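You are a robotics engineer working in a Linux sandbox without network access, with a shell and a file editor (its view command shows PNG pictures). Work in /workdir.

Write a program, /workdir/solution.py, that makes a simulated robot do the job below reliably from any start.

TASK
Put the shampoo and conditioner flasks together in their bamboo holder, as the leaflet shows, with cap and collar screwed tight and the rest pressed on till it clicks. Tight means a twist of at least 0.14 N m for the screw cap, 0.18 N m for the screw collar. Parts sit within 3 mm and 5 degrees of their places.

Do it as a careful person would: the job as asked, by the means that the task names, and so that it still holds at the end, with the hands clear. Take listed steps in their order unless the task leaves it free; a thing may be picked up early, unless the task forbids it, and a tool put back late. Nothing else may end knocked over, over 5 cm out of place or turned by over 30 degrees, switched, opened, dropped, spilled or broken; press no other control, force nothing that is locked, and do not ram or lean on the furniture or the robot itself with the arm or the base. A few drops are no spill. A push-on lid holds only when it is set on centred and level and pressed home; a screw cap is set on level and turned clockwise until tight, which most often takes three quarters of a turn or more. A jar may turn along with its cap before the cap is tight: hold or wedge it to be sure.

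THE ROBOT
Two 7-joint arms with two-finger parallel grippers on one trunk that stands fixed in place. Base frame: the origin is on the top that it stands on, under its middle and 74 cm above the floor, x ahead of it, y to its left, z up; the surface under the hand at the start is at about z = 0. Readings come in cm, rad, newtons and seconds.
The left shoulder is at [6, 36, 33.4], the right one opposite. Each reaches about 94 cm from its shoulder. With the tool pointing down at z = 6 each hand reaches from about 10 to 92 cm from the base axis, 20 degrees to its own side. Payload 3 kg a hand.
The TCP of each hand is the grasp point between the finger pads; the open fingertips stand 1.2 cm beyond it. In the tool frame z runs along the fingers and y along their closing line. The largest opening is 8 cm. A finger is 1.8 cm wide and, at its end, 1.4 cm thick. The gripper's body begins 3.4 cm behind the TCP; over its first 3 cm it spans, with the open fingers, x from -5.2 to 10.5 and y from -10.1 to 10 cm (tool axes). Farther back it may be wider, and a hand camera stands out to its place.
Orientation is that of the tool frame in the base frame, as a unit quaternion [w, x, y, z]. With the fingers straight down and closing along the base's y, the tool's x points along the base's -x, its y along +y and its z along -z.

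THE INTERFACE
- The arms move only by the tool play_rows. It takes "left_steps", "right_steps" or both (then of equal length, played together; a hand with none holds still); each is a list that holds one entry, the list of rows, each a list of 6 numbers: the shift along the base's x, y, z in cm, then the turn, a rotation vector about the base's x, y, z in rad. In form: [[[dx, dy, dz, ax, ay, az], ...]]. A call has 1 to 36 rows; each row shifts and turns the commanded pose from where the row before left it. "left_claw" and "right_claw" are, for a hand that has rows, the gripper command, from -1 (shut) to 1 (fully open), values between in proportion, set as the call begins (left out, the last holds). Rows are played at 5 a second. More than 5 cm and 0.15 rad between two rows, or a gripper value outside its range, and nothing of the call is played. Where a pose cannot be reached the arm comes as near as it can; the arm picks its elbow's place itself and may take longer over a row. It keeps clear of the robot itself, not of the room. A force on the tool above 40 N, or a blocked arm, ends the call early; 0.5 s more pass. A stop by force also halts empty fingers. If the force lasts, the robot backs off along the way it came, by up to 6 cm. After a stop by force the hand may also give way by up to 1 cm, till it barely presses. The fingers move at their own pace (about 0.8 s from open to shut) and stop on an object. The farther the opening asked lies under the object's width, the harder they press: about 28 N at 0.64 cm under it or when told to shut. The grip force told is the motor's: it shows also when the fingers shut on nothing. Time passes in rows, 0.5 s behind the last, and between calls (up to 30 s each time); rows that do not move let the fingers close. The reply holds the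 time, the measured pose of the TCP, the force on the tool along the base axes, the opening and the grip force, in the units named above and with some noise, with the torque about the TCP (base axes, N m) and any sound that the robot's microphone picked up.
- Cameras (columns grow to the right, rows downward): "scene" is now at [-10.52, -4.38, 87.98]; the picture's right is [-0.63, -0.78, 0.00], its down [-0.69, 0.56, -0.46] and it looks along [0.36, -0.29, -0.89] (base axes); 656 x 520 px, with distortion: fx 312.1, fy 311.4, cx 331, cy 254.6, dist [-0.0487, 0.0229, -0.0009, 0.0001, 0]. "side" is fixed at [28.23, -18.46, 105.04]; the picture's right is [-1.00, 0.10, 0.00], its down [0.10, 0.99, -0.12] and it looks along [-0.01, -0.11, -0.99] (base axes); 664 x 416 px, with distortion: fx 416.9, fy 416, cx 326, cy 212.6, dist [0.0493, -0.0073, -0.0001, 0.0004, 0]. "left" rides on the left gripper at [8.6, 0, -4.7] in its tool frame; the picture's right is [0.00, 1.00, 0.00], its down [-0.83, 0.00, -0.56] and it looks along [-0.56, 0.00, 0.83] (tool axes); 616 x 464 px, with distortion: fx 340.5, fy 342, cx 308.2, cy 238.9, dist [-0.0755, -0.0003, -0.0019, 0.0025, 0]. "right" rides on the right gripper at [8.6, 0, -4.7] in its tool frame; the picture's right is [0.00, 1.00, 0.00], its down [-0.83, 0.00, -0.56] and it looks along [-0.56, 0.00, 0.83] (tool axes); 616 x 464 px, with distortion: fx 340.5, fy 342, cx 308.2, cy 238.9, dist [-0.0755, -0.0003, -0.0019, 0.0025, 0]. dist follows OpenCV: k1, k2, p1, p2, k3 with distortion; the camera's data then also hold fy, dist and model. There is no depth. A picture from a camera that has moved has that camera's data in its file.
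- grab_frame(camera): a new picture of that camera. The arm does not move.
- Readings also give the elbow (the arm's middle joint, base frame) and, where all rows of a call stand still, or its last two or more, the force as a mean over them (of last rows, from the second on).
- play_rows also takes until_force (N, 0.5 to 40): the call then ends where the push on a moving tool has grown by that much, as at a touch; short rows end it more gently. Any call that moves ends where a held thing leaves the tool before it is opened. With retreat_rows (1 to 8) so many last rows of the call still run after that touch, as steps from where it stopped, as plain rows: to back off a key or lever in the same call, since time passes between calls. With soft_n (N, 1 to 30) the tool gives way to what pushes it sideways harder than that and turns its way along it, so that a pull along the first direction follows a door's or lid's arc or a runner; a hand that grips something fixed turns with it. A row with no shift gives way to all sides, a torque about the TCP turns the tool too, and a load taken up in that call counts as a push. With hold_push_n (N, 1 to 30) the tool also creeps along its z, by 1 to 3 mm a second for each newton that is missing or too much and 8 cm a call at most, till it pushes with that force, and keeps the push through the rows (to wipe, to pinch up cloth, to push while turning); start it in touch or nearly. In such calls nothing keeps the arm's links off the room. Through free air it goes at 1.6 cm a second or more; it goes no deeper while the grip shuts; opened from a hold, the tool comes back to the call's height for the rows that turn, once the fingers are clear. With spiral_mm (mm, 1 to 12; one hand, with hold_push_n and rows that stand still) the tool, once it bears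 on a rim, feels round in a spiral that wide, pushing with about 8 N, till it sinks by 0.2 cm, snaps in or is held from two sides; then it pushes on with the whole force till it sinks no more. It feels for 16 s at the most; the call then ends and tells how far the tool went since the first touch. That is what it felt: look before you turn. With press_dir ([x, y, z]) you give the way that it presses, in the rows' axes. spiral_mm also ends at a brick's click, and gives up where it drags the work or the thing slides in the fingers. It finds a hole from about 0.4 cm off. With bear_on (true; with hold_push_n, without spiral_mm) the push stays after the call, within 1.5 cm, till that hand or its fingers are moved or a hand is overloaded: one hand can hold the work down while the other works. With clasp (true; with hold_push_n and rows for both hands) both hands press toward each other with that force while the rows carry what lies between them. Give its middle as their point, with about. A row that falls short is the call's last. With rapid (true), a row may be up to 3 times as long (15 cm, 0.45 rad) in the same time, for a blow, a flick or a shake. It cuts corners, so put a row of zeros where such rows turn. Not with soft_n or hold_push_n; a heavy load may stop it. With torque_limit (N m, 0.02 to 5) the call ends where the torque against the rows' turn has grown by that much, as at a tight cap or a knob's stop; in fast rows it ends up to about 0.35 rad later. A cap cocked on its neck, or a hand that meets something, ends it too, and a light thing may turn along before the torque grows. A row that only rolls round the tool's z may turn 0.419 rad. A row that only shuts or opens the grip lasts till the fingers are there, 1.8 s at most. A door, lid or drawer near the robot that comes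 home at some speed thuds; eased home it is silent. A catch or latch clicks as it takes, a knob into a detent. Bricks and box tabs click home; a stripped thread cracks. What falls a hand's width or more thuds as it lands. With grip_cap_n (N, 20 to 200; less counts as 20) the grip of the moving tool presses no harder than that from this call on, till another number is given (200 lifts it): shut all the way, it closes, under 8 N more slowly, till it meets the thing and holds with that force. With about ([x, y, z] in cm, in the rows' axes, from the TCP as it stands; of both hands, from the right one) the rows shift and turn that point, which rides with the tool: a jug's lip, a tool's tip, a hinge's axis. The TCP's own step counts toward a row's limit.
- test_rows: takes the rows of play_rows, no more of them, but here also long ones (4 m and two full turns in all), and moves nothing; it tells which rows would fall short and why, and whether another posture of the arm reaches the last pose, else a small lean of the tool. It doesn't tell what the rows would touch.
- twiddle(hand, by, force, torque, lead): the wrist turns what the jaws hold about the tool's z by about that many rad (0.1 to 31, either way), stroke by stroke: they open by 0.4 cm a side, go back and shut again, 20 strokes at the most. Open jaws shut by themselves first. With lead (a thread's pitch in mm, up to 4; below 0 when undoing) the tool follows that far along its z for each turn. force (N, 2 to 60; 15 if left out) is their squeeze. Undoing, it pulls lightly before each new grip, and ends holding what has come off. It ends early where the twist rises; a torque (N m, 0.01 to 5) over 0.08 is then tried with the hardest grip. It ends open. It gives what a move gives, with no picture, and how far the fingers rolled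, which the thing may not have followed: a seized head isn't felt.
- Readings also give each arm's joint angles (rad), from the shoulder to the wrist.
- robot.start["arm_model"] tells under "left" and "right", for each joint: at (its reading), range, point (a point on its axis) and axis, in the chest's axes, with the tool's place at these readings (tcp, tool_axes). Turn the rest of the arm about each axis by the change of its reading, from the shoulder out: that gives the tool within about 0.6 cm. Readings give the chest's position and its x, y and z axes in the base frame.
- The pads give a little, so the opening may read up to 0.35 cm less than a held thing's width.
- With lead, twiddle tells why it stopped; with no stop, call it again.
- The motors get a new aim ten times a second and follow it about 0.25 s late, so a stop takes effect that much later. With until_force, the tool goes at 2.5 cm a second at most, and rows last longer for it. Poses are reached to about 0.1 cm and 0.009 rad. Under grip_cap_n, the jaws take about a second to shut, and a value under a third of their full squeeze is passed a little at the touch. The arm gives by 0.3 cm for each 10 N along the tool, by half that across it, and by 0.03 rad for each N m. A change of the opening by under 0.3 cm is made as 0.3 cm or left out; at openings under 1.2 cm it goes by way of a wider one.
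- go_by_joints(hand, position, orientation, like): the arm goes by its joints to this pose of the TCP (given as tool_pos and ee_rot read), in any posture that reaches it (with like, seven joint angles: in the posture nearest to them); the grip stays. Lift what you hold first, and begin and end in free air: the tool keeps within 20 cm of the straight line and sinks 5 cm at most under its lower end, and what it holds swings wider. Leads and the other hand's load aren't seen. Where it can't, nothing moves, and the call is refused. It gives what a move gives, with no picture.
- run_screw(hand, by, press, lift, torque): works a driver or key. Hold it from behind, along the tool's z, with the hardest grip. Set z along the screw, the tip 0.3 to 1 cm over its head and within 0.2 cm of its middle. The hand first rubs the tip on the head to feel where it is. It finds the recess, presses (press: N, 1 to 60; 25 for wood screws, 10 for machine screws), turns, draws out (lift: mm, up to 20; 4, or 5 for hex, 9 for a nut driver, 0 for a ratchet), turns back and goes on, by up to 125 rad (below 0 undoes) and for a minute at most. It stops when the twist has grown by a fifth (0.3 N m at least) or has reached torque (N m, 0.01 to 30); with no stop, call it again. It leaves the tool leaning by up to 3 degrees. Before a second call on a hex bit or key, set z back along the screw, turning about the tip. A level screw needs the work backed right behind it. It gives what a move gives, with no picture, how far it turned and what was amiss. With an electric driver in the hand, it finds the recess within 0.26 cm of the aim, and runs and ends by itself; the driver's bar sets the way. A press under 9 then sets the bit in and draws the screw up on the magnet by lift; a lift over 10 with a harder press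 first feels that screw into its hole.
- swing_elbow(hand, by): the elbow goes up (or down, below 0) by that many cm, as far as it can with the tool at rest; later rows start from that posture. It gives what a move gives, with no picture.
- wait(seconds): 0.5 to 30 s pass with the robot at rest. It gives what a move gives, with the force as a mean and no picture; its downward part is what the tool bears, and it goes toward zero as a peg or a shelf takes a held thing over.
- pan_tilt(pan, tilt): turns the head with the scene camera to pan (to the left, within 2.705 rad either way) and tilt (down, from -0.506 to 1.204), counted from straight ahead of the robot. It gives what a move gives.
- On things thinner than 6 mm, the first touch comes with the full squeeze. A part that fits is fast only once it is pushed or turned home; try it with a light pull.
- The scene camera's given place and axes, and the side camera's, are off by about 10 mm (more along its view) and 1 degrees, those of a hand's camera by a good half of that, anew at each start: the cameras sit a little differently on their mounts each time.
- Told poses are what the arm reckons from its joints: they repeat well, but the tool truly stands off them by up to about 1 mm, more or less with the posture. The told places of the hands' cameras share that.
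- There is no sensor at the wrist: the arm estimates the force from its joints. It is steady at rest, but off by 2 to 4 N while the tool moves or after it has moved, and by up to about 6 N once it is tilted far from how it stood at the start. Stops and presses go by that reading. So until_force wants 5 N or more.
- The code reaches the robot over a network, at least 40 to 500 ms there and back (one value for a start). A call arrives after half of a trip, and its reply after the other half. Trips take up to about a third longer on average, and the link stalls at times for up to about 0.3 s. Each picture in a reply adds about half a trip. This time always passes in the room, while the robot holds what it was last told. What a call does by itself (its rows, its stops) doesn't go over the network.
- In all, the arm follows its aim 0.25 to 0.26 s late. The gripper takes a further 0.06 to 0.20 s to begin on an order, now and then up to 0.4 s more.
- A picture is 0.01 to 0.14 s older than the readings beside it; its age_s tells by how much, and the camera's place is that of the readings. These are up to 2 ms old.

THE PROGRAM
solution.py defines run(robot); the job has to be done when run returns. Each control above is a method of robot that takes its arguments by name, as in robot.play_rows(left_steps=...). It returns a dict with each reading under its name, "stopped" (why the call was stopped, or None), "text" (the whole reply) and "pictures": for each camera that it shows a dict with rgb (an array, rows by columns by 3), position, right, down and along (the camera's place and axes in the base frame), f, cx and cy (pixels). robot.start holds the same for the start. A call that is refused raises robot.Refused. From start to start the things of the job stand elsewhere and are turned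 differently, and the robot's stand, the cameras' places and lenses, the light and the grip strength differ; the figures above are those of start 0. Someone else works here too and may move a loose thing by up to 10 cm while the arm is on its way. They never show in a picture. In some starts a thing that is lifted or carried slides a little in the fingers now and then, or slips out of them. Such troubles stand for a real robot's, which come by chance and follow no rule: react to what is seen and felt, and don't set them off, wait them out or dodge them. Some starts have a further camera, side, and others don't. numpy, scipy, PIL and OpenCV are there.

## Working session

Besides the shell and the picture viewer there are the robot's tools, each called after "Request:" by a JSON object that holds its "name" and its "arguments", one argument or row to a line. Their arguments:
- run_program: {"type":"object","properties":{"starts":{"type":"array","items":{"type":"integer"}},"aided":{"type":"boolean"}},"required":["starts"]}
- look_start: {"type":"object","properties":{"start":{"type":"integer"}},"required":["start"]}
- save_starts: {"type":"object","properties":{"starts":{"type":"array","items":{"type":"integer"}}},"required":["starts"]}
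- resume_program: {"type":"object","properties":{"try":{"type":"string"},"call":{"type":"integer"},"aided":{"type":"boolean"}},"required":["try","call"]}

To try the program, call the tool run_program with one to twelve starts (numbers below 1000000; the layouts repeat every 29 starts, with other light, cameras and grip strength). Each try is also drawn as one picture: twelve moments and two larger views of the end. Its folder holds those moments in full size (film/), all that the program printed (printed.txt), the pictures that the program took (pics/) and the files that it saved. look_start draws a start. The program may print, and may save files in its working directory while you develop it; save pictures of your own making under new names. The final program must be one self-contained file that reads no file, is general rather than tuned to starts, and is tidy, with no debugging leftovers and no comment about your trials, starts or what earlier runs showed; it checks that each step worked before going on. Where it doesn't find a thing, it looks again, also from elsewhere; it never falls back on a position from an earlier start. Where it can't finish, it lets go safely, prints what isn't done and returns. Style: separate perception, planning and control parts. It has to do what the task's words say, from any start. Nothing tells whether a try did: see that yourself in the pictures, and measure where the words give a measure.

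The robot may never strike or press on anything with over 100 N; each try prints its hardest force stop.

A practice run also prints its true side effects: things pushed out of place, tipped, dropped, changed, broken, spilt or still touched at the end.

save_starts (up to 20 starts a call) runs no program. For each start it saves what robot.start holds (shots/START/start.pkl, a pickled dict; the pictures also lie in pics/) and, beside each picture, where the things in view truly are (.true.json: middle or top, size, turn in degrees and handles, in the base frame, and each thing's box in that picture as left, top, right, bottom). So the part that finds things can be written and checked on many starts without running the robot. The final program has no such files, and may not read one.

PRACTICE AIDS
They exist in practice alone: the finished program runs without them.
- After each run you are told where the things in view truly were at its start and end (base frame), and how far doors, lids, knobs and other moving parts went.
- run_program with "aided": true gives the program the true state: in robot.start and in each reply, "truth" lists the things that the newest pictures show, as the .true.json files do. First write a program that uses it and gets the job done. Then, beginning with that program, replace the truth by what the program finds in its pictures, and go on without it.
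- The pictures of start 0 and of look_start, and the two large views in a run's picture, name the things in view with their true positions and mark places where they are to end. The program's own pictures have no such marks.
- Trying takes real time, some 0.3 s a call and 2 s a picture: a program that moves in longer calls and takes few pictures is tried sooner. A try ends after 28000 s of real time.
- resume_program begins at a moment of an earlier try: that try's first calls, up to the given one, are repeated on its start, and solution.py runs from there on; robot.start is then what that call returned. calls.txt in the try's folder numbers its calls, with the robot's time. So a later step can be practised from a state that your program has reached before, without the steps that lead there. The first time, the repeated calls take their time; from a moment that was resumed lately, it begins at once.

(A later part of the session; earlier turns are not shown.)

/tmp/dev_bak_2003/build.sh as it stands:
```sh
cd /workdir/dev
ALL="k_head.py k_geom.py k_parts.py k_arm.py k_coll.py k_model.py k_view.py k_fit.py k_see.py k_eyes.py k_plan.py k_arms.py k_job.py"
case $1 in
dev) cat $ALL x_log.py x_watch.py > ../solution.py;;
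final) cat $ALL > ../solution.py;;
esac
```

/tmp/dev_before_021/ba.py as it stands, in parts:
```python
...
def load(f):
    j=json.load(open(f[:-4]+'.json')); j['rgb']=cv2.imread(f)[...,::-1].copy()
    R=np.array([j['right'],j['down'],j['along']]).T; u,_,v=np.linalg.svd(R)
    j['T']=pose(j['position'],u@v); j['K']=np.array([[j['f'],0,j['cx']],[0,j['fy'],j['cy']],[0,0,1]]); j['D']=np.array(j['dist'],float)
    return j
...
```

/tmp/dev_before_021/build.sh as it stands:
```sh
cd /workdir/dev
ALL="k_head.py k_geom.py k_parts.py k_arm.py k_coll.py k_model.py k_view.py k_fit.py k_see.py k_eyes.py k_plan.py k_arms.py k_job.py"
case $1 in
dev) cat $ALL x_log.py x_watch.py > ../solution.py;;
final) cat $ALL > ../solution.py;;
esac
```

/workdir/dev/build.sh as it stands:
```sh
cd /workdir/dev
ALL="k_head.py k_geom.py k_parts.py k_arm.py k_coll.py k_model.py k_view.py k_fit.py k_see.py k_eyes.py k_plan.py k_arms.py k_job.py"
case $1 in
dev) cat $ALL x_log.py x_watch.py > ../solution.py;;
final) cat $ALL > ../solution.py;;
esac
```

```bash
cd /workdir && cat dev/k_arms.py dev/k_eyes.py
```

```text
# --------------------------------------------------------------------------
# Control: single moves of the arms
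# --------------------------------------------------------------------------


class Setback(Exception):
    """Something did not go as planned; the step is worth another try."""


class Blocked(Setback):
    """An arm did not get where it was sent."""


class Failure(Exception):
    """The job cannot be finished."""


def rows_between(A, B, stride):
    gap = pose_gap(A, B)
    count = max(1, math.ceil(max(np.linalg.norm(gap[:3]) / stride, np.linalg.norm(gap[3:]) / 0.14)))
    return [gap / count] * count


def flat_legs(hand, start, goal):
    """Postures along the straight way of the joints, between which the tool hardly bulges or sags.
    Where it would do so by much, go_by_joints takes a way of its own, which may lead through things."""
    places = link_frames(hand, np.linspace(start, goal, 21))[:, 8, :3, 3]
    bulge = np.linalg.norm(places - np.linspace(places[0], places[-1], 21), axis=1).max()
    if bulge < 12 and places[[0, -1], 2].min() - places[:, 2].min() < 2.5:
        return [goal]
    return flat_legs(hand, start, (start + goal) / 2) + flat_legs(hand, (start + goal) / 2, goal)


class Arms:
    def __init__(self, robot):
        self.robot, self.state = robot, robot.start
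        self.latched = False    # whether the last sound was that of a part clicking home, not of one coming off

    def call(self, control, **arguments):
        reply = getattr(self.robot, control)(**arguments)
        if "left_tool_pos" in reply:
            self.state = reply
        for sound in re.findall("snap|click|pop", " ".join(re.findall("heard:.*", reply.get("text", "")))):
            self.latched = sound != "pop"
        return reply

    def joints(self, hand):
        return np.array(self.state[hand + "_joint angles"], float)

    def both(self):
        return {hand: self.joints(hand) for hand in HANDS}

    def tool(self, hand):
        w, x, y, z = self.state[hand + "_ee_rot"]
        return pose(self.state[hand + "_tool_pos"], Rotation.from_quat([x, y, z, w]).as_matrix())

    def opening(self, hand):
        return self.state[hand + "_opening"]

    def picture(self, camera):
        return self.call("grab_frame", camera=camera)["pictures"][camera]

    def play(self, hand, rows, **options):
        """Plays rows; tells why they were stopped, or None."""
        return self.call("play_rows", **{hand + "_steps": [np.array(rows, float).tolist()]}, **options)["stopped"]

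    def line(self, hand, target, stride=3.0, rest=0, **options):
        """Moves the tool straight to a pose; tells why it was stopped, or None."""
        rows = rows_between(self.tool(hand), target, stride) + [np.zeros(6)] * rest
        for first in range(0, len(rows), 36):
            stopped = self.play(hand, rows[first:first + 36], **options)
            if stopped:
                return stopped
        return None

    def move(self, hand, target, stride=3.0, **options):
        """A straight move through free air that has to arrive."""
        self.expect(hand, target, self.line(hand, target, stride, **options))

    def expect(self, hand, target, stopped):
        gap = pose_gap(self.tool(hand), target)
        if np.linalg.norm(gap[:3]) > 0.6 or np.linalg.norm(gap[3:]) > 0.06:
            raise Blocked(f"the {hand} hand fell short ({stopped})")

    def align(self, hand, target):
        """A straight move, corrected until the tool stands exactly at the pose."""
        for _ in range(3):
            stopped = self.line(hand, target, 1.5, rest=1)
            gap = pose_gap(self.tool(hand), target)
            if stopped or (np.linalg.norm(gap[:2]) < 0.035 and abs(gap[2]) < 0.2 and np.linalg.norm(gap[3:]) < 0.008):
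                break
        self.expect(hand, target, stopped)

    def grip(self, hand, opening):
        self.play(hand, [np.zeros(6)], **{hand + "_claw": min(opening, WIDEST) / 4 - 1})

    def push_down(self, hand, force, rows=5, **options):
        self.play(hand, np.zeros((rows, 6)), hold_push_n=force, press_dir=[0, 0, -1], **options)

    def swing(self, hand, joints, splits=3):
        """Goes straight to a posture by the joints, in shorter legs if the robot finds no way in one."""
        for leg in flat_legs(hand, self.joints(hand), joints):
            T = tool_at(hand, leg)
            x, y, z, w = Rotation.from_matrix(T[:3, :3]).as_quat().tolist()
            try:
                stopped = self.call("go_by_joints", hand=hand, position=T[:3, 3].tolist(), orientation=[w, x, y, z],
                                    like=leg.tolist())["stopped"]
            except self.robot.Refused as refusal:
                if not splits:
                    raise Blocked(f"the {hand} arm has no way ({refusal})") from None
                self.swing(hand, (self.joints(hand) + leg) / 2, splits - 1)
                self.swing(hand, leg, splits - 1)
                continue
            if stopped:
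                raise Blocked(f"the {hand} arm was stopped ({stopped})")

    def glide(self, hand, joints, check_load):
        """Goes to a posture as swing does, but slowly, for carrying things."""
        way = np.linspace(self.joints(hand), joints, 101)
        tools = link_frames(hand, way)[:, 8]
        effort = np.linalg.norm(np.diff(tools[:, :3, 3], axis=0), axis=1) / 1.8 + np.abs(way[1] - way[0]).max() / 0.15
        marks = np.searchsorted(np.cumsum(effort), np.arange(1, effort.sum()))
        marks = [*(marks + 1), 100]
        for first in range(0, len(marks), 10):
            leg = marks[first:first + 10]
            poses = [self.tool(hand), *tools[leg]]
            stopped = self.play(hand, [row for a, b in zip(poses, poses[1:]) for row in rows_between(a, b, 4)][:36])
            if stopped:
                self.grip(hand, 0)
            check_load()
            if stopped or np.abs(self.joints(hand) - way[leg[-1]]).max() > (0.15 if leg[-1] == 100 else 0.35):
                self.swing(hand, way[leg[-1]])

    def raise_both(self, height):
        rows = [[[0, 0, height / 4, 0, 0, 0]] * 4]
        self.call("play_rows", left_steps=rows, right_steps=rows)


# --------------------------------------------------------------------------
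# Perception: keeping what is known of the things up to date
# --------------------------------------------------------------------------

FOUND = 0.95        # least merit of a thing that is newly found
PRESENT = 0.6       # least merit of one that is where it was expected
GLIMPSED = 0.3      # and of one that is known to be there, but is seen badly
SLIPS = ((0.07, 0.007, 0.0), (0.3, 0.015, 0.08), (0.3, 0.12, 0.3))    # slide, swing, and the merit by which such a slip must show


class Eyes:
    def __init__(self, world):
        self.world, self.mounts, self.casts, self.first_views = world, {}, {}, {}
        self.vouched = set()    # things that were missed in one picture, and then found at the same place

    def view(self, camera, picture, joints, tool, opening):
        view = View(camera, picture, joints, tool, opening, self.mounts.get(camera, np.eye(4)))
        casts = self.casts.setdefault(camera, [])
        casts += [cast for cast in [view.cast()] if cast is not None]
        view.classify(np.median(casts, 0) if casts else np.zeros(3))
        view.things = self.standing()
        self.first_views = {name: first for name, first in self.first_views.items() if name in self.world.unsure}
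        return view

    def standing(self, *without):
        """The poses of the things whose places are known."""
        gone = [*self.world.lost, *without]
        gone += [part for name in gone for part in self.world.carried_by(name)]
        return {name: T for name, T in self.world.poses.items() if name not in gone}

    def riders(self, name):
        return {part: inverse(self.world.poses[name]) @ self.world.poses[part] for part in self.world.carried_by(name)}

    def error(self, view, T):
        """How far off a place may be that is read from this picture."""
        distance = np.linalg.norm(T[:3, 3] - view.eye)
        return 0.05 + 0.005 * distance if view.camera in self.mounts else 0.4 + 0.018 * distance

    def calibrate(self, views):
        """Finds how a hand's camera sits on its mount from pictures of the holder; tells whether that worked."""
        things = {name: self.world.poses[name] for name in [HOLDER] + self.world.carried_by(HOLDER)}
        fit = best_mount(views, things) if len(views) > 2 else None
        if fit is None or fit.doubt.max() > 1 / 6 or np.median(fit.agreement) < 0.9 - 0.06 * len(views):
            return False
        self.mounts[views[0].camera] = fit.mount
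        self.world.put(HOLDER, fit.poses[HOLDER], 0.15)
        for view in views:
            self.review(view)
        return True

    def forget(self, name):
        """Notes that a thing has been felt not to be at its place."""
        self.vouched.discard(name)
        self.world.lose(name)

    # ---- things on the table

    def search(self, view, name):
        """The best match of a thing anywhere on the table, if it is good enough."""
        least, seen = (0.7 * FOUND, 0.5) if name == LEAFLET else (FOUND, 0.5 if name == HOLDER else 0.7)
        found = detections(view, name, self.standing(name), self.riders(name))
        return next((match for match in found if match.merit > least and match.seen > seen), None)

    def discover(self, view, names):
        """Looks for things whose places are not known, the big ones first; lists those that it finds."""
        found = []
        for name in sorted(names, key=lambda name: -MODELS[name].radius):
            match = self.search(view, name)
            if match is not None:
                if name in self.world.lost and apart(name, match.pose, self.world.poses[name]) < MOVED:
                    self.vouched.add(name)
                self.world.put(name, match.pose, self.error(view, match.pose))
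                self.world.unsure.add(name)
                self.first_views[name] = view
                found.append(name)
                self.drop_lookalikes()
        view.things = self.standing()
        return found

    def drop_lookalikes(self):
        """Gives up finds that lie behind things found since: it was these that were seen."""
        for name in self.world.unsure & set(SHAPES):
            if matched(self.first_views[name], name, self.world.poses[name], self.standing(name)).seen < 0.45:
                self.world.lose(name)

    def tracked(self, view, name, T, freedom, pivot=None):
        """The match of a thing near a pose. The parts that sit on it speak for it, too."""
        group = {name: T, **{part: T @ X for part, X in self.riders(name).items()}}
        others = self.standing(name)
        motion = fitted(view, group, others, middle_of(name, T) if pivot is None else pivot, freedom)[0]
        things = {**others, **{part: motion @ X for part, X in group.items()}}
        matches = {part: matched(view, part, things[part], {other: X for other, X in things.items() if other != part})
                   for part in group}
        telling = [match for part, match in matches.items() if part == name or match.seen > 0.3]
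        return max(telling, key=lambda match: (max(match.merit, PRESENT), match.seen))._replace(pose=things[name])

    def check(self, view, name, wanted, strict):
        """Looks whether a thing is still at its place; one that is wanted is measured afresh."""
        T, doubt = self.world.poses[name], self.world.doubts[name]
        if not wanted and not view.shows(apply(T, MODELS[name].patches.points[:40]), self.standing(name)).mean() > 0.4:
            return True
        slack = math.hypot(doubt, self.error(view, T)) + (0.3 if wanted else 0.1)
        freedom = on_table(slack, min(0.15, slack / MODELS[name].radius))
        match = self.tracked(view, name, T, freedom)
        if strict and name in SHAPES:
            other = self.tracked(view, name, turned_round(name, T), freedom)
            match = other if other.merit > match.merit + 0.05 else match
        plain = match.seen > 0.7 and view.scale(T[:3, 3]) > 6
        if plain and name in self.world.unsure and unit(view.eye - T[:3, 3]) @ unit(self.first_views[name].eye - T[:3, 3]) < 0.95:
            self.world.unsure.remove(name)
            strict = strict or match.merit < PRESENT
        absent = match.merit < PRESENT and (strict or (plain and match.fill < 0.2))
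        closer = self.error(view, T) < 0.8 * doubt and match.seen > 0.7
        rival = self.search(view, name) if absent or strict or (closer and match.merit < 1.5 * FOUND) else None
        if rival is not None and rival.merit > match.merit + 0.15:
            self.vouched.discard(name)
            self.world.put(name, rival.pose, self.error(view, rival.pose))
            return apart(name, rival.pose, T) < MOVED + 2 * doubt
        if absent and name not in self.vouched:
            self.world.lose(name)
            return False
        if match.merit > PRESENT and (wanted or closer):
            self.world.put(name, match.pose, self.error(view, T))
        return True

    def refine_leaflet(self, view):
        T, doubt = self.world.poses[LEAFLET], self.world.doubts[LEAFLET]
        if doubt > 0.6 and view.camera in self.mounts:
            motion, left = fitted(view, {LEAFLET: T}, self.standing(LEAFLET), T[:3, 3], on_table(doubt, doubt / 80))
            outline = view.outline({LEAFLET: motion @ T}, self.standing(LEAFLET))
            if left.max() < 0.25 and np.average(view.agreement(outline, 1.2)[1], weights=outline.lengths) > 0.5:
                self.world.put(LEAFLET, motion @ T, 0.5)
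                self.world.unsure.discard(LEAFLET)

    def review(self, view, subject=None, held=None, strict=False):
        """Checks the things against a picture and measures the subject; lists those that are not where they were.
        With strict, the subject counts as gone unless the picture shows it."""
        names = [HOLDER] + [step.name for step in self.world.loose() if step.name != held]
        wanted = HOLDER if subject in self.world.bases else subject
        moved = [name for name in sorted(names, key=lambda name: -MODELS[name].radius) if name in self.standing()
                 and not self.check(view, name, name == wanted, strict and name == wanted)]
        if subject in self.world.bases and HOLDER not in self.world.lost:
            self.measure_flask(view, subject)
        self.refine_leaflet(view)
        self.discover(view, [name for name in self.world.missing(held) if name not in moved])
        return moved

    # ---- things in the hand and on their seats

    def measure_flask(self, view, name):
        """Measures a flask that stands in the holder, where it has a little play."""
        seat = nearest_likeness(SHAPES[name], self.world.seat(step_of(name)), self.world.poses[name])
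        match = self.tracked(view, name, seat, np.diag([0.15, 0.15, 0.04, 0.01, 0.01, 0.02]), seat[:3, 3])
        if match.merit > GLIMPSED:
            self.world.put(name, match.pose)

    def locate_held(self, view, name):
        """The pose of the part in the fingers, between which it may have slid or turned; None if it is not made out."""
        T, (x, y, z) = self.world.poses[name], view.tool[:3, :3].T
        twist, matches = 0.1 * abs(T[:3, 0] @ y) + 0.01, []
        for slide, swing, handicap in SLIPS:
            freedom = np.array([[*slide * x, 0, 0, 0], [*0.05 * y, 0, 0, 0], [*slide * z, 0, 0, 0], [0, 0, 0, *swing * y],
                                [0, 0, 0, *0.015 * np.cross(y, T[:3, 2])], [0, 0, 0, *twist * T[:3, 2]]])
            match = self.tracked(view, name, T, freedom, view.tool[:3, 3])
            matches.append(match._replace(merit=match.merit - handicap))
        match = ranked(matches)[0]
        return match.pose if match.merit > GLIMPSED else None

    def rise_on_seat(self, view, step):
        """How far a part stands above its place on its base; None if the picture does not show it there."""
        world, name = self.world, step.name
        del world.bases[name]
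        self.check(view, HOLDER, True, False)
        if step.base != HOLDER:
            self.measure_flask(view, step.base)
        world.fix(step)
        seat, play = world.seat(step), 0.15 if step.base == HOLDER else 0.06
        match = self.tracked(view, name, seat, np.diag([play, play, 0.6, 0.012, 0.012, 0.03]))
        return (middle_of(name, match.pose) - middle_of(name, seat))[2] if match.merit > PRESENT else None
```

```bash
cd /workdir && bash dev/build.sh final && python3 -c "import solution; print(solution.run)" && wc solution.py && (python3 -m pyflakes solution.py 2>&1 | head); grep -n -i -E "print\(|open\(|truth|debug|todo|trial|start [0-9]|run [0-9]|imwrite|pickle|json" solution.py | cut -c1-170; awk 'length>130' solution.py | wc -l; sleep 420; cat /tmp/fakeall.txt | cut -c1-200
```

```text
<function run at 0x7f864a457d80>
  2695  17123 141339 solution.py
python3.13: No module named pyflakes
1886:        relay, trial, tried = self.relay(step, active), self.after(()), []
1892:            del trial.world.poses[other.name]
1894:            if trial.table_picks(step, active, 1):
1984:                shift, trial = distance * yawed(heading)[:, 0], self.after(())
1985:                trial.world.put(HOLDER, shifted(holder, shift))
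1987:                        hemmed and not trial.table_picks(hemmed, None, 1)):
1990:                options.append((trial.seats_cost() + 10 * len(blockers), shift, blockers))
2667:                    print(f"{step.name}: {setback}")
2692:        print(f"Stopped: {problem}.")
2695:    print("Not done: " + ", ".join(left) if left else "Both flasks are put together in their holder.")
7
```

Request:
{"name": "run_program", "arguments": {
  "starts": [177,178,179,180,205,243,182,260]
}}

```text
start 177: the program ran to its end; ended at 1245 s after 559 calls; force stops 0; side effects: none; picture: runs/027_start177/film.png
truly, at the start (base frame, cm): flask holder middle [33.9, 22.6, 2.1], turned -135.0 degrees; shampoo flask middle [63.3, 40.3, 7.6], turned 41.0 degrees; conditioner flask middle [21.3, 9.8, 7.6], turned 97.0 degrees; inner vial middle [20.7, 31.5, 2.4], turned -139.0 degrees; neck plug middle [35.0, 39.1, 0.9], turned 79.0 degrees; screw cap middle [41.2, 36.6, 1.2], turned -110.0 degrees; oval compartment middle [36.6, 46.5, 2.1], turned -39.0 degrees; short flask top middle [49.9, 42.0, 1.2], turned 168.0 degrees; nozzle insert middle [20.0, -4.5, 1.0], turned -156.0 degrees; screw collar middle [41.1, 16.5, 0.9], turned -163.0 degrees; tall flask top middle [13.8, 22.1, 2.1], turned -146.0 degrees; leaflet middle [56.8, 5.3, 13.3], turned -133.0 degrees
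truly, at the end (base frame, cm): flask holder middle [33.9, 22.6, 2.1], turned -135.0 degrees; shampoo flask middle [38.0, 26.0, 8.9], turned 45.0 degrees; conditioner flask middle [30.6, 18.7, 8.9], turned 47.0 degrees; inner vial middle [30.6, 18.7, 15.1], turned -169.0 degrees; neck plug middle [38.0, 26.0, 16.4], turned -9.0 degrees; screw cap middle [38.0, 26.0, 16.4], turned -148.0 degrees; oval compartment middle [38.0, 26.0, 16.8], turned 45.0 degrees; short flask top middle [38.0, 26.0, 19.3], turned -134.0 degrees; nozzle insert middle [30.6, 18.7, 17.9], turned 173.0 degrees; screw collar middle [30.6, 18.7, 16.0], turned 177.0 degrees; tall flask top middle [30.6, 18.7, 17.3], turned -132.0 degrees
inner vial: the inner vial slipped in the fingers
oval compartment: the oval compartment slipped in the fingers
short flask top: things have moved about the short flask top
Both flasks are put together in their holder.

start 178: the program ran to its end; ended at 979 s after 426 calls; force stops 0; side effects: none; picture: runs/027_start178/film.png
truly, at the start (base frame, cm): flask holder middle [45.7, 35.1, 2.1], turned 48.0 degrees; shampoo flask middle [17.8, 29.0, 7.6], turned 70.0 degrees; conditioner flask middle [28.1, 14.8, 7.6], turned 37.0 degrees; inner vial middle [19.1, 16.7, 2.4], turned 136.0 degrees; neck plug middle [46.7, 54.5, 0.9], turned -174.0 degrees; screw cap middle [65.3, 37.0, 1.2], turned -150.0 degrees; oval compartment middle [43.3, 15.6, 2.1], turned 10.0 degrees; short flask top middle [31.9, 50.3, 1.2], turned 88.0 degrees; nozzle insert middle [23.1, 6.1, 1.0], turned 17.0 degrees; screw collar middle [24.9, -13.6, 0.9], turned 54.0 degrees; tall flask top middle [28.2, -0.2, 2.1], turned 47.0 degrees; leaflet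 middle [59.4, 6.2, 13.3], turned -142.0 degrees
truly, at the end (base frame, cm): flask holder middle [45.7, 35.1, 2.1], turned 48.0 degrees; shampoo flask middle [42.0, 31.5, 8.9], turned 48.0 degrees; conditioner flask middle [48.9, 39.2, 8.9], turned -134.0 degrees; inner vial middle [48.8, 39.2, 15.1], turned -47.0 degrees; neck plug middle [42.0, 31.5, 16.4], turned 175.0 degrees; screw cap middle [42.0, 31.5, 16.4], turned -160.0 degrees; oval compartment middle [46.2, 12.0, 2.4], turned 30.0 degrees; short flask top middle [31.9, 50.3, 1.2], turned 88.0 degrees; nozzle insert middle [48.8, 39.2, 17.9], turned 106.0 degrees; screw collar middle [48.9, 39.2, 16.0], turned 137.0 degrees; tall flask top middle [28.2, -0.2, 2.1], turned 47.0 degrees
inner vial: the inner vial slipped in the fingers
inner vial: things have moved about the inner vial
oval compartment: the oval compartment slipped in the fingers
Stopped: the oval compartment is nowhere to be seen.
Not done: oval compartment, tall flask top, short flask top

start 179: the program ran to its end; ended at 817 s after 430 calls; force stops 0; side effects: none; picture: runs/027_start179/film.png
truly, at the start (base frame, cm): flask holder middle [36.2, -24.5, 2.1], turned -34.0 degrees; shampoo flask middle [27.7, -33.0, 7.6], turned -33.0 degrees; conditioner flask middle [29.6, -49.4, 7.6], turned -128.0 degrees; inner vial middle [18.0, -30.1, 2.4], turned 76.0 degrees; neck plug middle [2.8, -22.2, 0.9], turned -115.0 degrees; screw cap middle [31.5, -4.2, 1.2], turned -174.0 degrees; oval compartment middle [21.7, 5.2, 2.1], turned -148.0 degrees; short flask top middle [17.8, -16.2, 1.2], turned 115.0 degrees; nozzle insert middle [65.5, -37.9, 1.0], turned -165.0 degrees; screw collar middle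 [47.7, -18.9, 0.9], turned -102.0 degrees; tall flask top middle [53.4, -34.7, 2.1], turned -134.0 degrees; leaflet middle [53.6, -0.4, 13.3], turned -48.0 degrees
truly, at the end (base frame, cm): flask holder middle [36.2, -24.5, 2.1], turned -34.0 degrees; shampoo flask middle [32.2, -21.2, 8.9], turned -35.0 degrees; conditioner flask middle [40.7, -27.0, 8.9], turned 147.0 degrees; inner vial middle [40.8, -27.0, 15.1], turned 58.0 degrees; neck plug middle [32.2, -21.2, 16.4], turned -166.0 degrees; screw cap middle [32.2, -21.2, 16.4], turned -179.0 degrees; oval compartment middle [32.2, -21.2, 16.8], turned -35.0 degrees; short flask top middle [32.2, -21.2, 19.3], turned 144.0 degrees; nozzle insert middle [40.8, -27.0, 17.9], turned -137.0 degrees; screw collar middle [40.7, -27.0, 16.0], turned -140.0 degrees; tall flask top middle [40.7, -27.0, 17.3], turned -32.0 degrees
Both flasks are put together in their holder.

start 180: the program ran to its end; ended at 957 s after 469 calls; force stops 0; side effects: none; picture: runs/027_start180/film.png
truly, at the start (base frame, cm): flask holder middle [44.5, -27.2, 2.1], turned -113.0 degrees; shampoo flask middle [29.3, 2.6, 7.6], turned -5.0 degrees; conditioner flask middle [64.1, -41.9, 7.6], turned -169.0 degrees; inner vial middle [28.2, -42.3, 2.4], turned -53.0 degrees; neck plug middle [24.9, -7.0, 0.9], turned -25.0 degrees; screw cap middle [12.6, -9.3, 1.2], turned -32.0 degrees; oval compartment middle [7.6, -18.8, 2.1], turned 13.0 degrees; short flask top middle [19.7, -13.9, 1.2], turned 79.0 degrees; nozzle insert middle [57.7, -33.3, 1.0], turned -106.0 degrees; screw collar middle [20.4, -30.6, 0.9], turned 67.0 degrees; tall flask top middle [24.5, -50.4, 2.1], turned -140.0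 degrees; leaflet middle [53.6, 4.0, 13.3], turned -46.0 degrees
truly, at the end (base frame, cm): flask holder middle [44.5, -27.2, 2.1], turned -113.0 degrees; shampoo flask middle [47.0, -22.6, 8.9], turned -114.0 degrees; conditioner flask middle [42.9, -32.1, 8.9], turned -114.0 degrees; inner vial middle [42.9, -32.1, 15.1], turned -54.0 degrees; neck plug middle [47.0, -22.6, 16.4], turned -18.0 degrees; screw cap middle [47.0, -22.6, 16.4], turned 3.0 degrees; oval compartment middle [47.0, -22.6, 16.8], turned 66.0 degrees; short flask top middle [47.0, -22.6, 19.3], turned 66.0 degrees; nozzle insert middle [42.9, -32.1, 17.9], turned -129.0 degrees; screw collar middle [42.9, -32.1, 16.0], turned 63.0 degrees; tall flask top middle [42.9, -32.1, 17.3], turned -114.0 degrees
shampoo flask: things have moved about the shampoo flask
inner vial: the inner vial slipped in the fingers
Both flasks are put together in their holder.

start 205: the program ran to its end; ended at 854 s after 419 calls; force stops 0; side effects: none; picture: runs/027_start205/film.png
truly, at the start (base frame, cm): flask holder middle [30.0, 40.1, 2.1], turned 147.0 degrees; shampoo flask middle [60.5, 41.9, 7.6], turned -96.0 degrees; conditioner flask middle [23.8, 10.5, 7.6], turned -153.0 degrees; inner vial middle [17.2, 19.2, 2.4], turned 37.0 degrees; neck plug middle [51.5, 23.6, 0.9], turned -72.0 degrees; screw cap middle [58.2, 27.0, 1.2], turned 80.0 degrees; oval compartment middle [34.7, 57.5, 2.1], turned -172.0 degrees; short flask top middle [49.6, 32.6, 1.2], turned 135.0 degrees; nozzle insert middle [15.4, 6.2, 1.0], turned 70.0 degrees; screw collar middle [34.6, 6.8, 0.9], turned -145.0 degrees; tall flask top middle [39.5, 21.1, 2.1], turned 150.0 degrees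; leaflet middle [54.6, 0.0, 13.3], turned -132.0 degrees
truly, at the end (base frame, cm): flask holder middle [32.1, 36.7, 2.1], turned 147.0 degrees; shampoo flask middle [36.2, 33.5, 8.9], turned 148.0 degrees; conditioner flask middle [27.5, 39.2, 8.9], turned 145.0 degrees; inner vial middle [27.6, 39.1, 15.1], turned 27.0 degrees; neck plug middle [36.2, 33.5, 16.4], turned -77.0 degrees; screw cap middle [36.2, 33.5, 16.4], turned 166.0 degrees; oval compartment middle [36.2, 33.5, 16.8], turned -32.0 degrees; short flask top middle [36.2, 33.5, 19.3], turned 147.0 degrees; nozzle insert middle [27.5, 39.2, 18.0], turned 16.0 degrees; screw collar middle [27.5, 39.2, 16.0], turned 169.0 degrees; tall flask top middle [27.5, 39.2, 17.3], turned -34.0 degrees
Both flasks are put together in their holder.

start 243: the program ran to its end; ended at 984 s after 485 calls; force stops 0; side effects: none; picture: runs/027_start243/film.png
truly, at the start (base frame, cm): flask holder middle [24.8, -40.7, 2.1], turned 48.0 degrees; shampoo flask middle [26.0, -15.9, 7.6], turned 116.0 degrees; conditioner flask middle [48.3, -45.8, 7.6], turned -85.0 degrees; inner vial middle [65.7, -38.0, 2.4], turned 116.0 degrees; neck plug middle [31.9, 0.9, 0.9], turned -17.0 degrees; screw cap middle [36.4, -7.8, 1.2], turned -33.0 degrees; oval compartment middle [16.0, -2.0, 2.1], turned 156.0 degrees; short flask top middle [45.0, -14.0, 1.2], turned -2.0 degrees; nozzle insert middle [30.2, -51.1, 1.0], turned -57.0 degrees; screw collar middle [37.7, -21.5, 0.9], turned -12.0 degrees; tall flask top middle [43.0, -29.0, 2.1], turned 151.0 degrees; leaflet middle [56.1, 0.8, 13.3], turned -39.0 degrees
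truly, at the end (base frame, cm): flask holder middle [28.2, -34.6, 2.1], turned 48.0 degrees; shampoo flask middle [24.5, -38.2, 8.9], turned -132.0 degrees; conditioner flask middle [31.4, -30.4, 8.9], turned 46.0 degrees; inner vial middle [31.4, -30.4, 15.1], turned 122.0 degrees; neck plug middle [24.5, -38.2, 16.4], turned -149.0 degrees; screw cap middle [24.5, -38.2, 16.4], turned -64.0 degrees; oval compartment middle [24.5, -38.2, 16.8], turned 48.0 degrees; short flask top middle [24.5, -38.2, 19.3], turned 49.0 degrees; nozzle insert middle [31.4, -30.4, 17.9], turned 6.0 degrees; screw collar middle [31.4, -30.4, 16.0], turned -30.0 degrees; tall flask top middle [31.4, -30.4, 17.3], turned -134.0 degrees
Both flasks are put together in their holder.

start 182: the program ran to its end; ended at 976 s after 497 calls; force stops 0; side effects: none; picture: runs/027_start182/film.png
truly, at the start (base frame, cm): flask holder middle [28.4, 15.7, 2.1], turned -137.0 degrees; shampoo flask middle [23.7, 30.2, 7.6], turned 145.0 degrees; conditioner flask middle [19.7, 1.3, 7.6], turned -56.0 degrees; inner vial middle [22.3, -7.1, 2.4], turned 117.0 degrees; neck plug middle [4.6, 9.2, 0.9], turned -133.0 degrees; screw cap middle [55.9, 36.6, 1.2], turned -135.0 degrees; oval compartment middle [35.9, 33.9, 2.1], turned 82.0 degrees; short flask top middle [47.7, 29.0, 1.2], turned 83.0 degrees; nozzle insert middle [38.0, 12.0, 1.0], turned -120.0 degrees; screw collar middle [9.4, 0.4, 0.9], turned -160.0 degrees; tall flask top middle [1.1, 18.9, 2.1], turned 87.0 degrees; leaflet middle [55.0, -0.5, 13.3], turned -142.0 degrees
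truly, at the end (base frame, cm): flask holder middle [28.4, 15.7, 2.1], turned -137.0 degrees; shampoo flask middle [32.5, 19.0, 8.9], turned -137.0 degrees; conditioner flask middle [24.8, 11.9, 8.9], turned 43.0 degrees; inner vial middle [24.8, 12.0, 15.1], turned 129.0 degrees; neck plug middle [32.5, 19.0, 16.4], turned 65.0 degrees; screw cap middle [32.5, 19.0, 16.4], turned -159.0 degrees; oval compartment middle [32.5, 19.0, 16.8], turned -137.0 degrees; short flask top middle [32.5, 19.0, 19.3], turned 44.0 degrees; nozzle insert middle [24.8, 12.0, 17.9], turned -138.0 degrees; screw collar middle [24.8, 11.9, 16.0], turned 179.0 degrees; tall flask top middle [24.8, 11.9, 17.3], turned -137.0 degrees
neck plug: the neck plug is not in the grip as it should be
neck plug: things have moved about the neck plug
Both flasks are put together in their holder.

start 260: the program ran to its end; ended at 879 s after 460 calls; force stops 0; side effects: none; picture: runs/027_start260/film.png
truly, at the start (base frame, cm): flask holder middle [33.9, -18.5, 2.1], turned -149.0 degrees; shampoo flask middle [24.5, -32.2, 2.0], turned -75.0 degrees; conditioner flask middle [26.1, -37.4, 7.6], turned 20.0 degrees; inner vial middle [44.8, -44.8, 2.4], turned -114.0 degrees; neck plug middle [32.8, -4.2, 0.9], turned 31.0 degrees; screw cap middle [12.3, 5.0, 1.2], turned -99.0 degrees; oval compartment middle [25.7, 5.8, 2.1], turned 174.0 degrees; short flask top middle [21.9, -4.3, 1.2], turned 135.0 degrees; nozzle insert middle [52.1, -22.2, 1.0], turned -66.0 degrees; screw collar middle [22.0, -27.5, 0.9], turned 41.0 degrees; tall flask top middle [66.2, -29.5, 2.1], turned 72.0 degrees; leaflet middle [52.4, 1.8, 13.3], turned -43.0 degrees
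truly, at the end (base frame, cm): flask holder middle [33.9, -18.5, 2.1], turned -149.0 degrees; shampoo flask middle [38.6, -16.2, 8.9], turned -148.0 degrees; conditioner flask middle [29.6, -21.5, 8.9], turned 29.0 degrees; inner vial middle [29.6, -21.5, 15.1], turned -132.0 degrees; neck plug middle [38.6, -16.2, 16.4], turned 33.0 degrees; screw cap middle [38.6, -16.2, 16.4], turned 173.0 degrees; oval compartment middle [38.6, -16.2, 16.8], turned 32.0 degrees; short flask top middle [38.6, -16.2, 19.3], turned -147.0 degrees; nozzle insert middle [29.6, -21.5, 17.9], turned -91.0 degrees; screw collar middle [29.6, -21.5, 16.0], turned 57.0 degrees; tall flask top middle [29.6, -21.5, 17.3], turned -152.0 degrees
nozzle insert: things have moved about the nozzle insert
Both flasks are put together in their holder.
```

View /workdir/runs/027_start178/film.png

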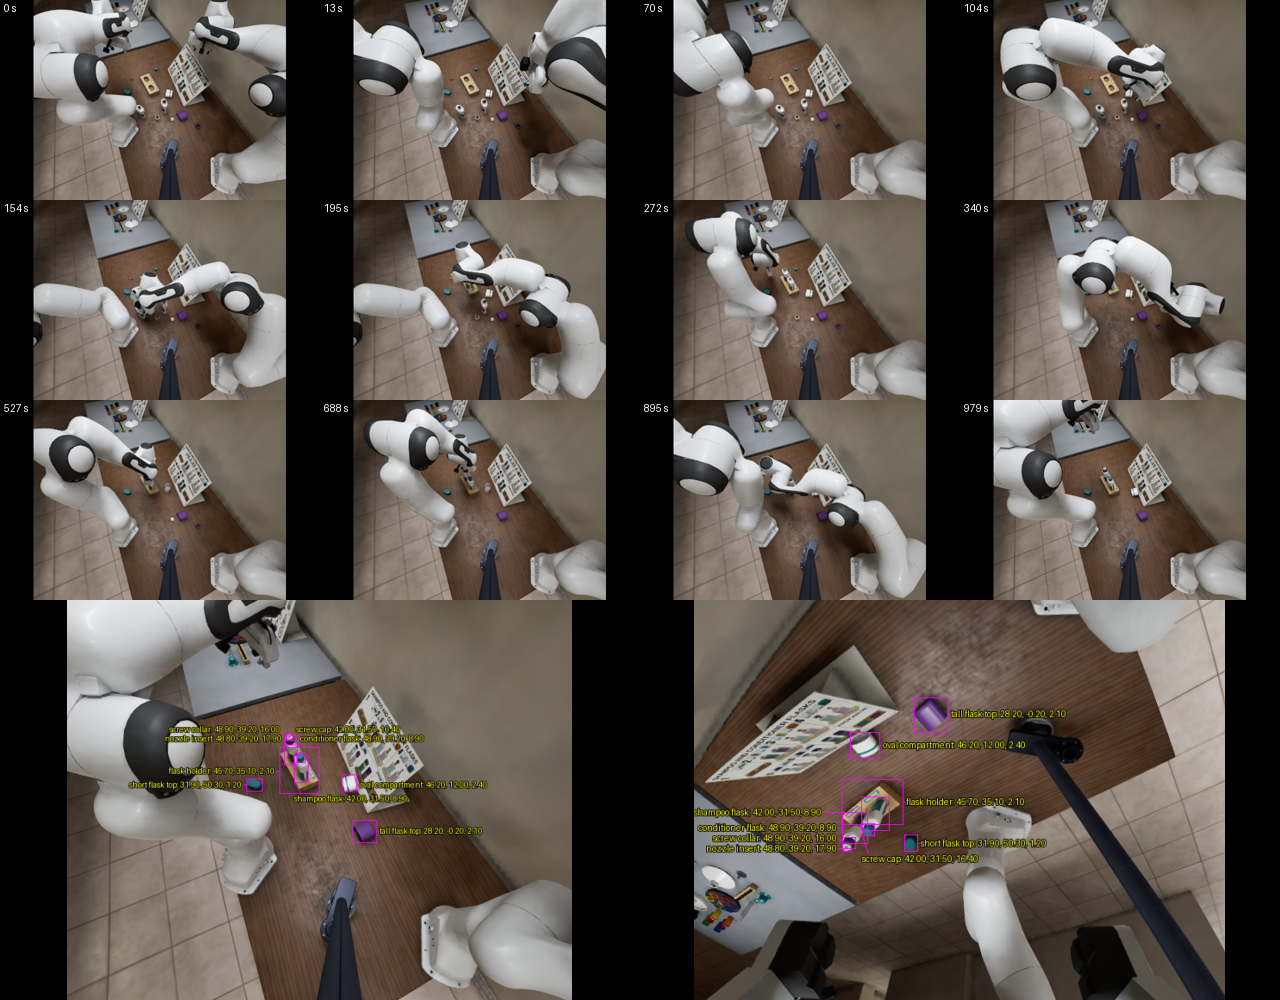

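```bash
cd /workdir; cat /tmp/fakeall.txt | cut -c1-220; ls runs/027_start178 runs/027_start178/pics | head -30; ls runs/027_start178/pics | wc -l; tail -110 runs/027_start178/calls.txt | cut -c1-150 | head -60
```

```text
0:  FELL 9->0;       2 FELL 0->90;  cpu 46 robot time 753.8 views 0 calls 445 MB 97;
2:  DRAG 4.0;  FELL 3->0;  cpu 37 robot time 647.4 views 0 calls 357 MB 100;
4:  FELL 0->90;  FELL 6->0;  cpu 40 robot time 658.9 views 0 calls 375 MB 100;
6:  FELL 0->90;  FELL 9->0;  FELL 0->90;  cpu 39 robot time 688.4 views 0 calls 398 MB 101;
8:  FELL 0->90;  FELL 6->0;  cpu 43 robot time 681.8 views 0 calls 402 MB 101;
10:  FELL 10->0;  FELL 7->0;  cpu 43 robot time 744.4 views 0 calls 437 MB 101;
12:  FELL 0->90;  FELL 10->0;  FELL 0->90;  cpu 36 robot time 659.3 views 0 calls 385 MB 101;
14:  FELL 0->90;  FELL 10->0;  cpu 25 robot time 553.1 views 0 calls 311 MB 101;
16:  FELL 9->0;  cpu 24 robot time 571.0 views 0 calls 320 MB 101;
18:       2 FELL 0->90;  cpu 37 robot time 624.4 views 0 calls 356 MB 101;
20:  FELL 10->0;  FELL 0->90;  FELL 6->0;  cpu 37 robot time 654.1 views 0 calls 371 MB 101;
22:  FELL 10->0;  FELL 7->0;  cpu 29 robot time 639.2 views 0 calls 357 MB 101;
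24:  FELL 3->0;  FELL 8->0;  cpu 39 robot time 667.3 views 0 calls 393 MB 101;
26:       2 FELL 0->90;  cpu 40 robot time 588.3 views 0 calls 343 MB 101;
28:  DRAG 4.0;  FELL 6->0;  cpu 78 robot time 668.0 views 0 calls 385 MB 101;
1:  FELL 0->90;  cpu 30 robot time 604.3 views 0 calls 345 MB 97;
3:  FELL 0->90;  cpu 40 robot time 654.7 views 0 calls 380 MB 100;
5:       2 FELL 0->90;  cpu 33 robot time 663.6 views 0 calls 382 MB 100;
7:  FELL 0->90;  FELL 10->0;  cpu 41 robot time 677.3 views 0 calls 391 MB 100;
9:  FELL 0->90;  cpu 65 robot time 713.1 views 0 calls 422 MB 100;
11:  FELL 0->90;  DRAG 7.0;  FELL 5->0;  cpu 71 robot time 733.6 views 0 calls 420 MB 100;
13:  FELL 0->90;  cpu 35 robot time 577.8 views 0 calls 333 MB 100;
15:  FELL 5->90;  FELL 6->0;  cpu 58 robot time 732.2 views 0 calls 432 MB 101;
17:  FELL 3->0;  FELL 0->90;  FELL 6->0;  cpu 45 robot time 704.3 views 0 calls 405 MB 101;
19:  FELL 0->90;  FELL 3->0;  cpu 33 robot time 541.3 views 0 calls 317 MB 101;
21:  FELL 9->0;  FELL 0->90;  FELL 6->0;  cpu 51 robot time 665.3 views 0 calls 382 MB 101;
23:       2 FELL 3->0;  cpu 38 robot time 691.5 views 0 calls 396 MB 101;
25:       2 FELL 0->90;  cpu 41 robot time 638.0 views 0 calls 370 MB 101;
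27:  cpu 40 robot time 689.8 views 0 calls 393 MB 101;
runs/027_start178:
calls.txt
film
film.png
pics
printed.txt
solution.py

runs/027_start178/pics:
000_left.json
000_left.png
000_right.json
000_right.png
000_scene.json
000_scene.png
000_side.json
000_side.png
002_scene.json
002_scene.png
009_scene.json
009_scene.png
011_right.json
011_right.png
014_right.json
014_right.png
017_right.json
017_right.png
019_right.json
019_right.png
022_right.json
180
317 732.2 s go_by_joints
318 735.1 s go_by_joints
319 735.4 s grab_frame
320 737.9 s go_by_joints
321 742.7 s go_by_joints
322 743.9 s go_by_joints
323 744.2 s grab_frame
324 751.2 s go_by_joints
325 752.3 s go_by_joints
326 752.6 s grab_frame
327 756.9 s go_by_joints
328 757.2 s grab_frame
329 761.6 s go_by_joints
330 763.6 s go_by_joints
331 766.8 s go_by_joints
332 769.1 s go_by_joints
333 772.1 s go_by_joints
334 772.4 s grab_frame
335 774.1 s go_by_joints
336 774.4 s grab_frame
337 776.2 s go_by_joints
338 776.5 s grab_frame
339 780.1 s go_by_joints
340 782.6 s go_by_joints
341 785.7 s go_by_joints
342 787.7 s go_by_joints
343 791.4 s go_by_joints
344 791.7 s grab_frame
345 795.3 s go_by_joints
346 797.5 s go_by_joints
347 799.2 s go_by_joints
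348 801.0 s go_by_joints
349 802.5 s go_by_joints
350 802.8 s grab_frame
351 806.4 s go_by_joints
352 808.5 s go_by_joints
353 811.1 s go_by_joints
354 814.2 s go_by_joints
355 818.1 s go_by_joints
356 818.4 s grab_frame
357 822.8 s go_by_joints
358 823.1 s grab_frame
359 827.2 s go_by_joints
360 829.7 s go_by_joints
361 832.7 s go_by_joints
362 834.7 s go_by_joints
363 838.5 s go_by_joints
364 838.8 s grab_frame
365 843.8 s go_by_joints
366 846.2 s go_by_joints
367 847.7 s go_by_joints
368 848.0 s grab_frame
369 849.7 s go_by_joints
370 852.1 s go_by_joints
371 854.5 s go_by_joints
372 856.5 s go_by_joints
373 859.1 s go_by_joints
374 861.6 s go_by_joints
375 863.9 s go_by_joints
376 864.2 s grab_frame
```

```bash
cd /workdir && cat > /tmp/m178.py <<'E'
import json,glob,numpy as np,cv2,sys
d='runs/027_start178/pics/'
P=np.array([46.2,12.0,2.4]); tiles=[]
for f in sorted(glob.glob(d+'*.json')):
    n=int(f.split('/')[-1][:3])
    if n<285: continue
    j=json.load(open(f))
    if n==285 or not tiles and False: print(j.keys())
    g=lambda k:np.array(j[k],float)
    v=P-g('position'); z=v@g('along'); u=j['cx']+j['f']*(v@g('right'))/z; w=j['cy']+j['f']*(v@g('down'))/z
    im=cv2.imread(f[:-5]+'.png')
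    if z>0 and 20<u<im.shape[1]-20 and 20<w<im.shape[0]-20:
        r=int(7*j['f']/z); im=cv2.copyMakeBorder(im,r,r,r,r,cv2.BORDER_CONSTANT)
        c=cv2.resize(im[int(w):int(w)+2*r,int(u):int(u)+2*r],(210,210),interpolation=cv2.INTER_CUBIC)
        cv2.putText(c,f.split('/')[-1][:5],(3,14),0,.5,(0,255,255),1); tiles.append(c)
tiles=tiles[:30]
while len(tiles)%6: tiles.append(np.zeros_like(tiles[0]))
cv2.imwrite('/tmp/m178.png',np.vstack([np.hstack(tiles[i:i+6]) for i in range(0,len(tiles),6)]))
E
python3 /tmp/m178.py; sed -n 283,316p runs/027_start178/calls.txt | tr '\n' ';'
```

```text
283 615.2 s play_rows;284 615.5 s grab_frame;285 617.5 s play_rows;286 621.5 s play_rows;287 622.6 s play_rows;288 623.8 s play_rows;289 625.0 s play_rows;290 626.2 s play_rows;291 687.8 s twiddle;292 689.2 s play_rows;293 689.5 s grab_frame;294 694.1 s go_by_joints;295 696.5 s go_by_joints;296 699.7 s go_by_joints;297 701.7 s go_by_joints;298 702.9 s play_rows;299 705.8 s go_by_joints;300 706.1 s grab_frame;301 709.0 s play_rows;302 711.8 s play_rows;303 712.0 s grab_frame;304 713.5 s play_rows;305 714.7 s play_rows;306 715.9 s play_rows;307 717.8 s play_rows;308 718.9 s play_rows;309 720.3 s play_rows;310 722.2 s play_rows;311 723.2 s play_rows;312 724.2 s play_rows;313 726.1 s play_rows;314 727.8 s play_rows;315 729.5 s go_by_joints;316 729.8 s grab_frame;
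```

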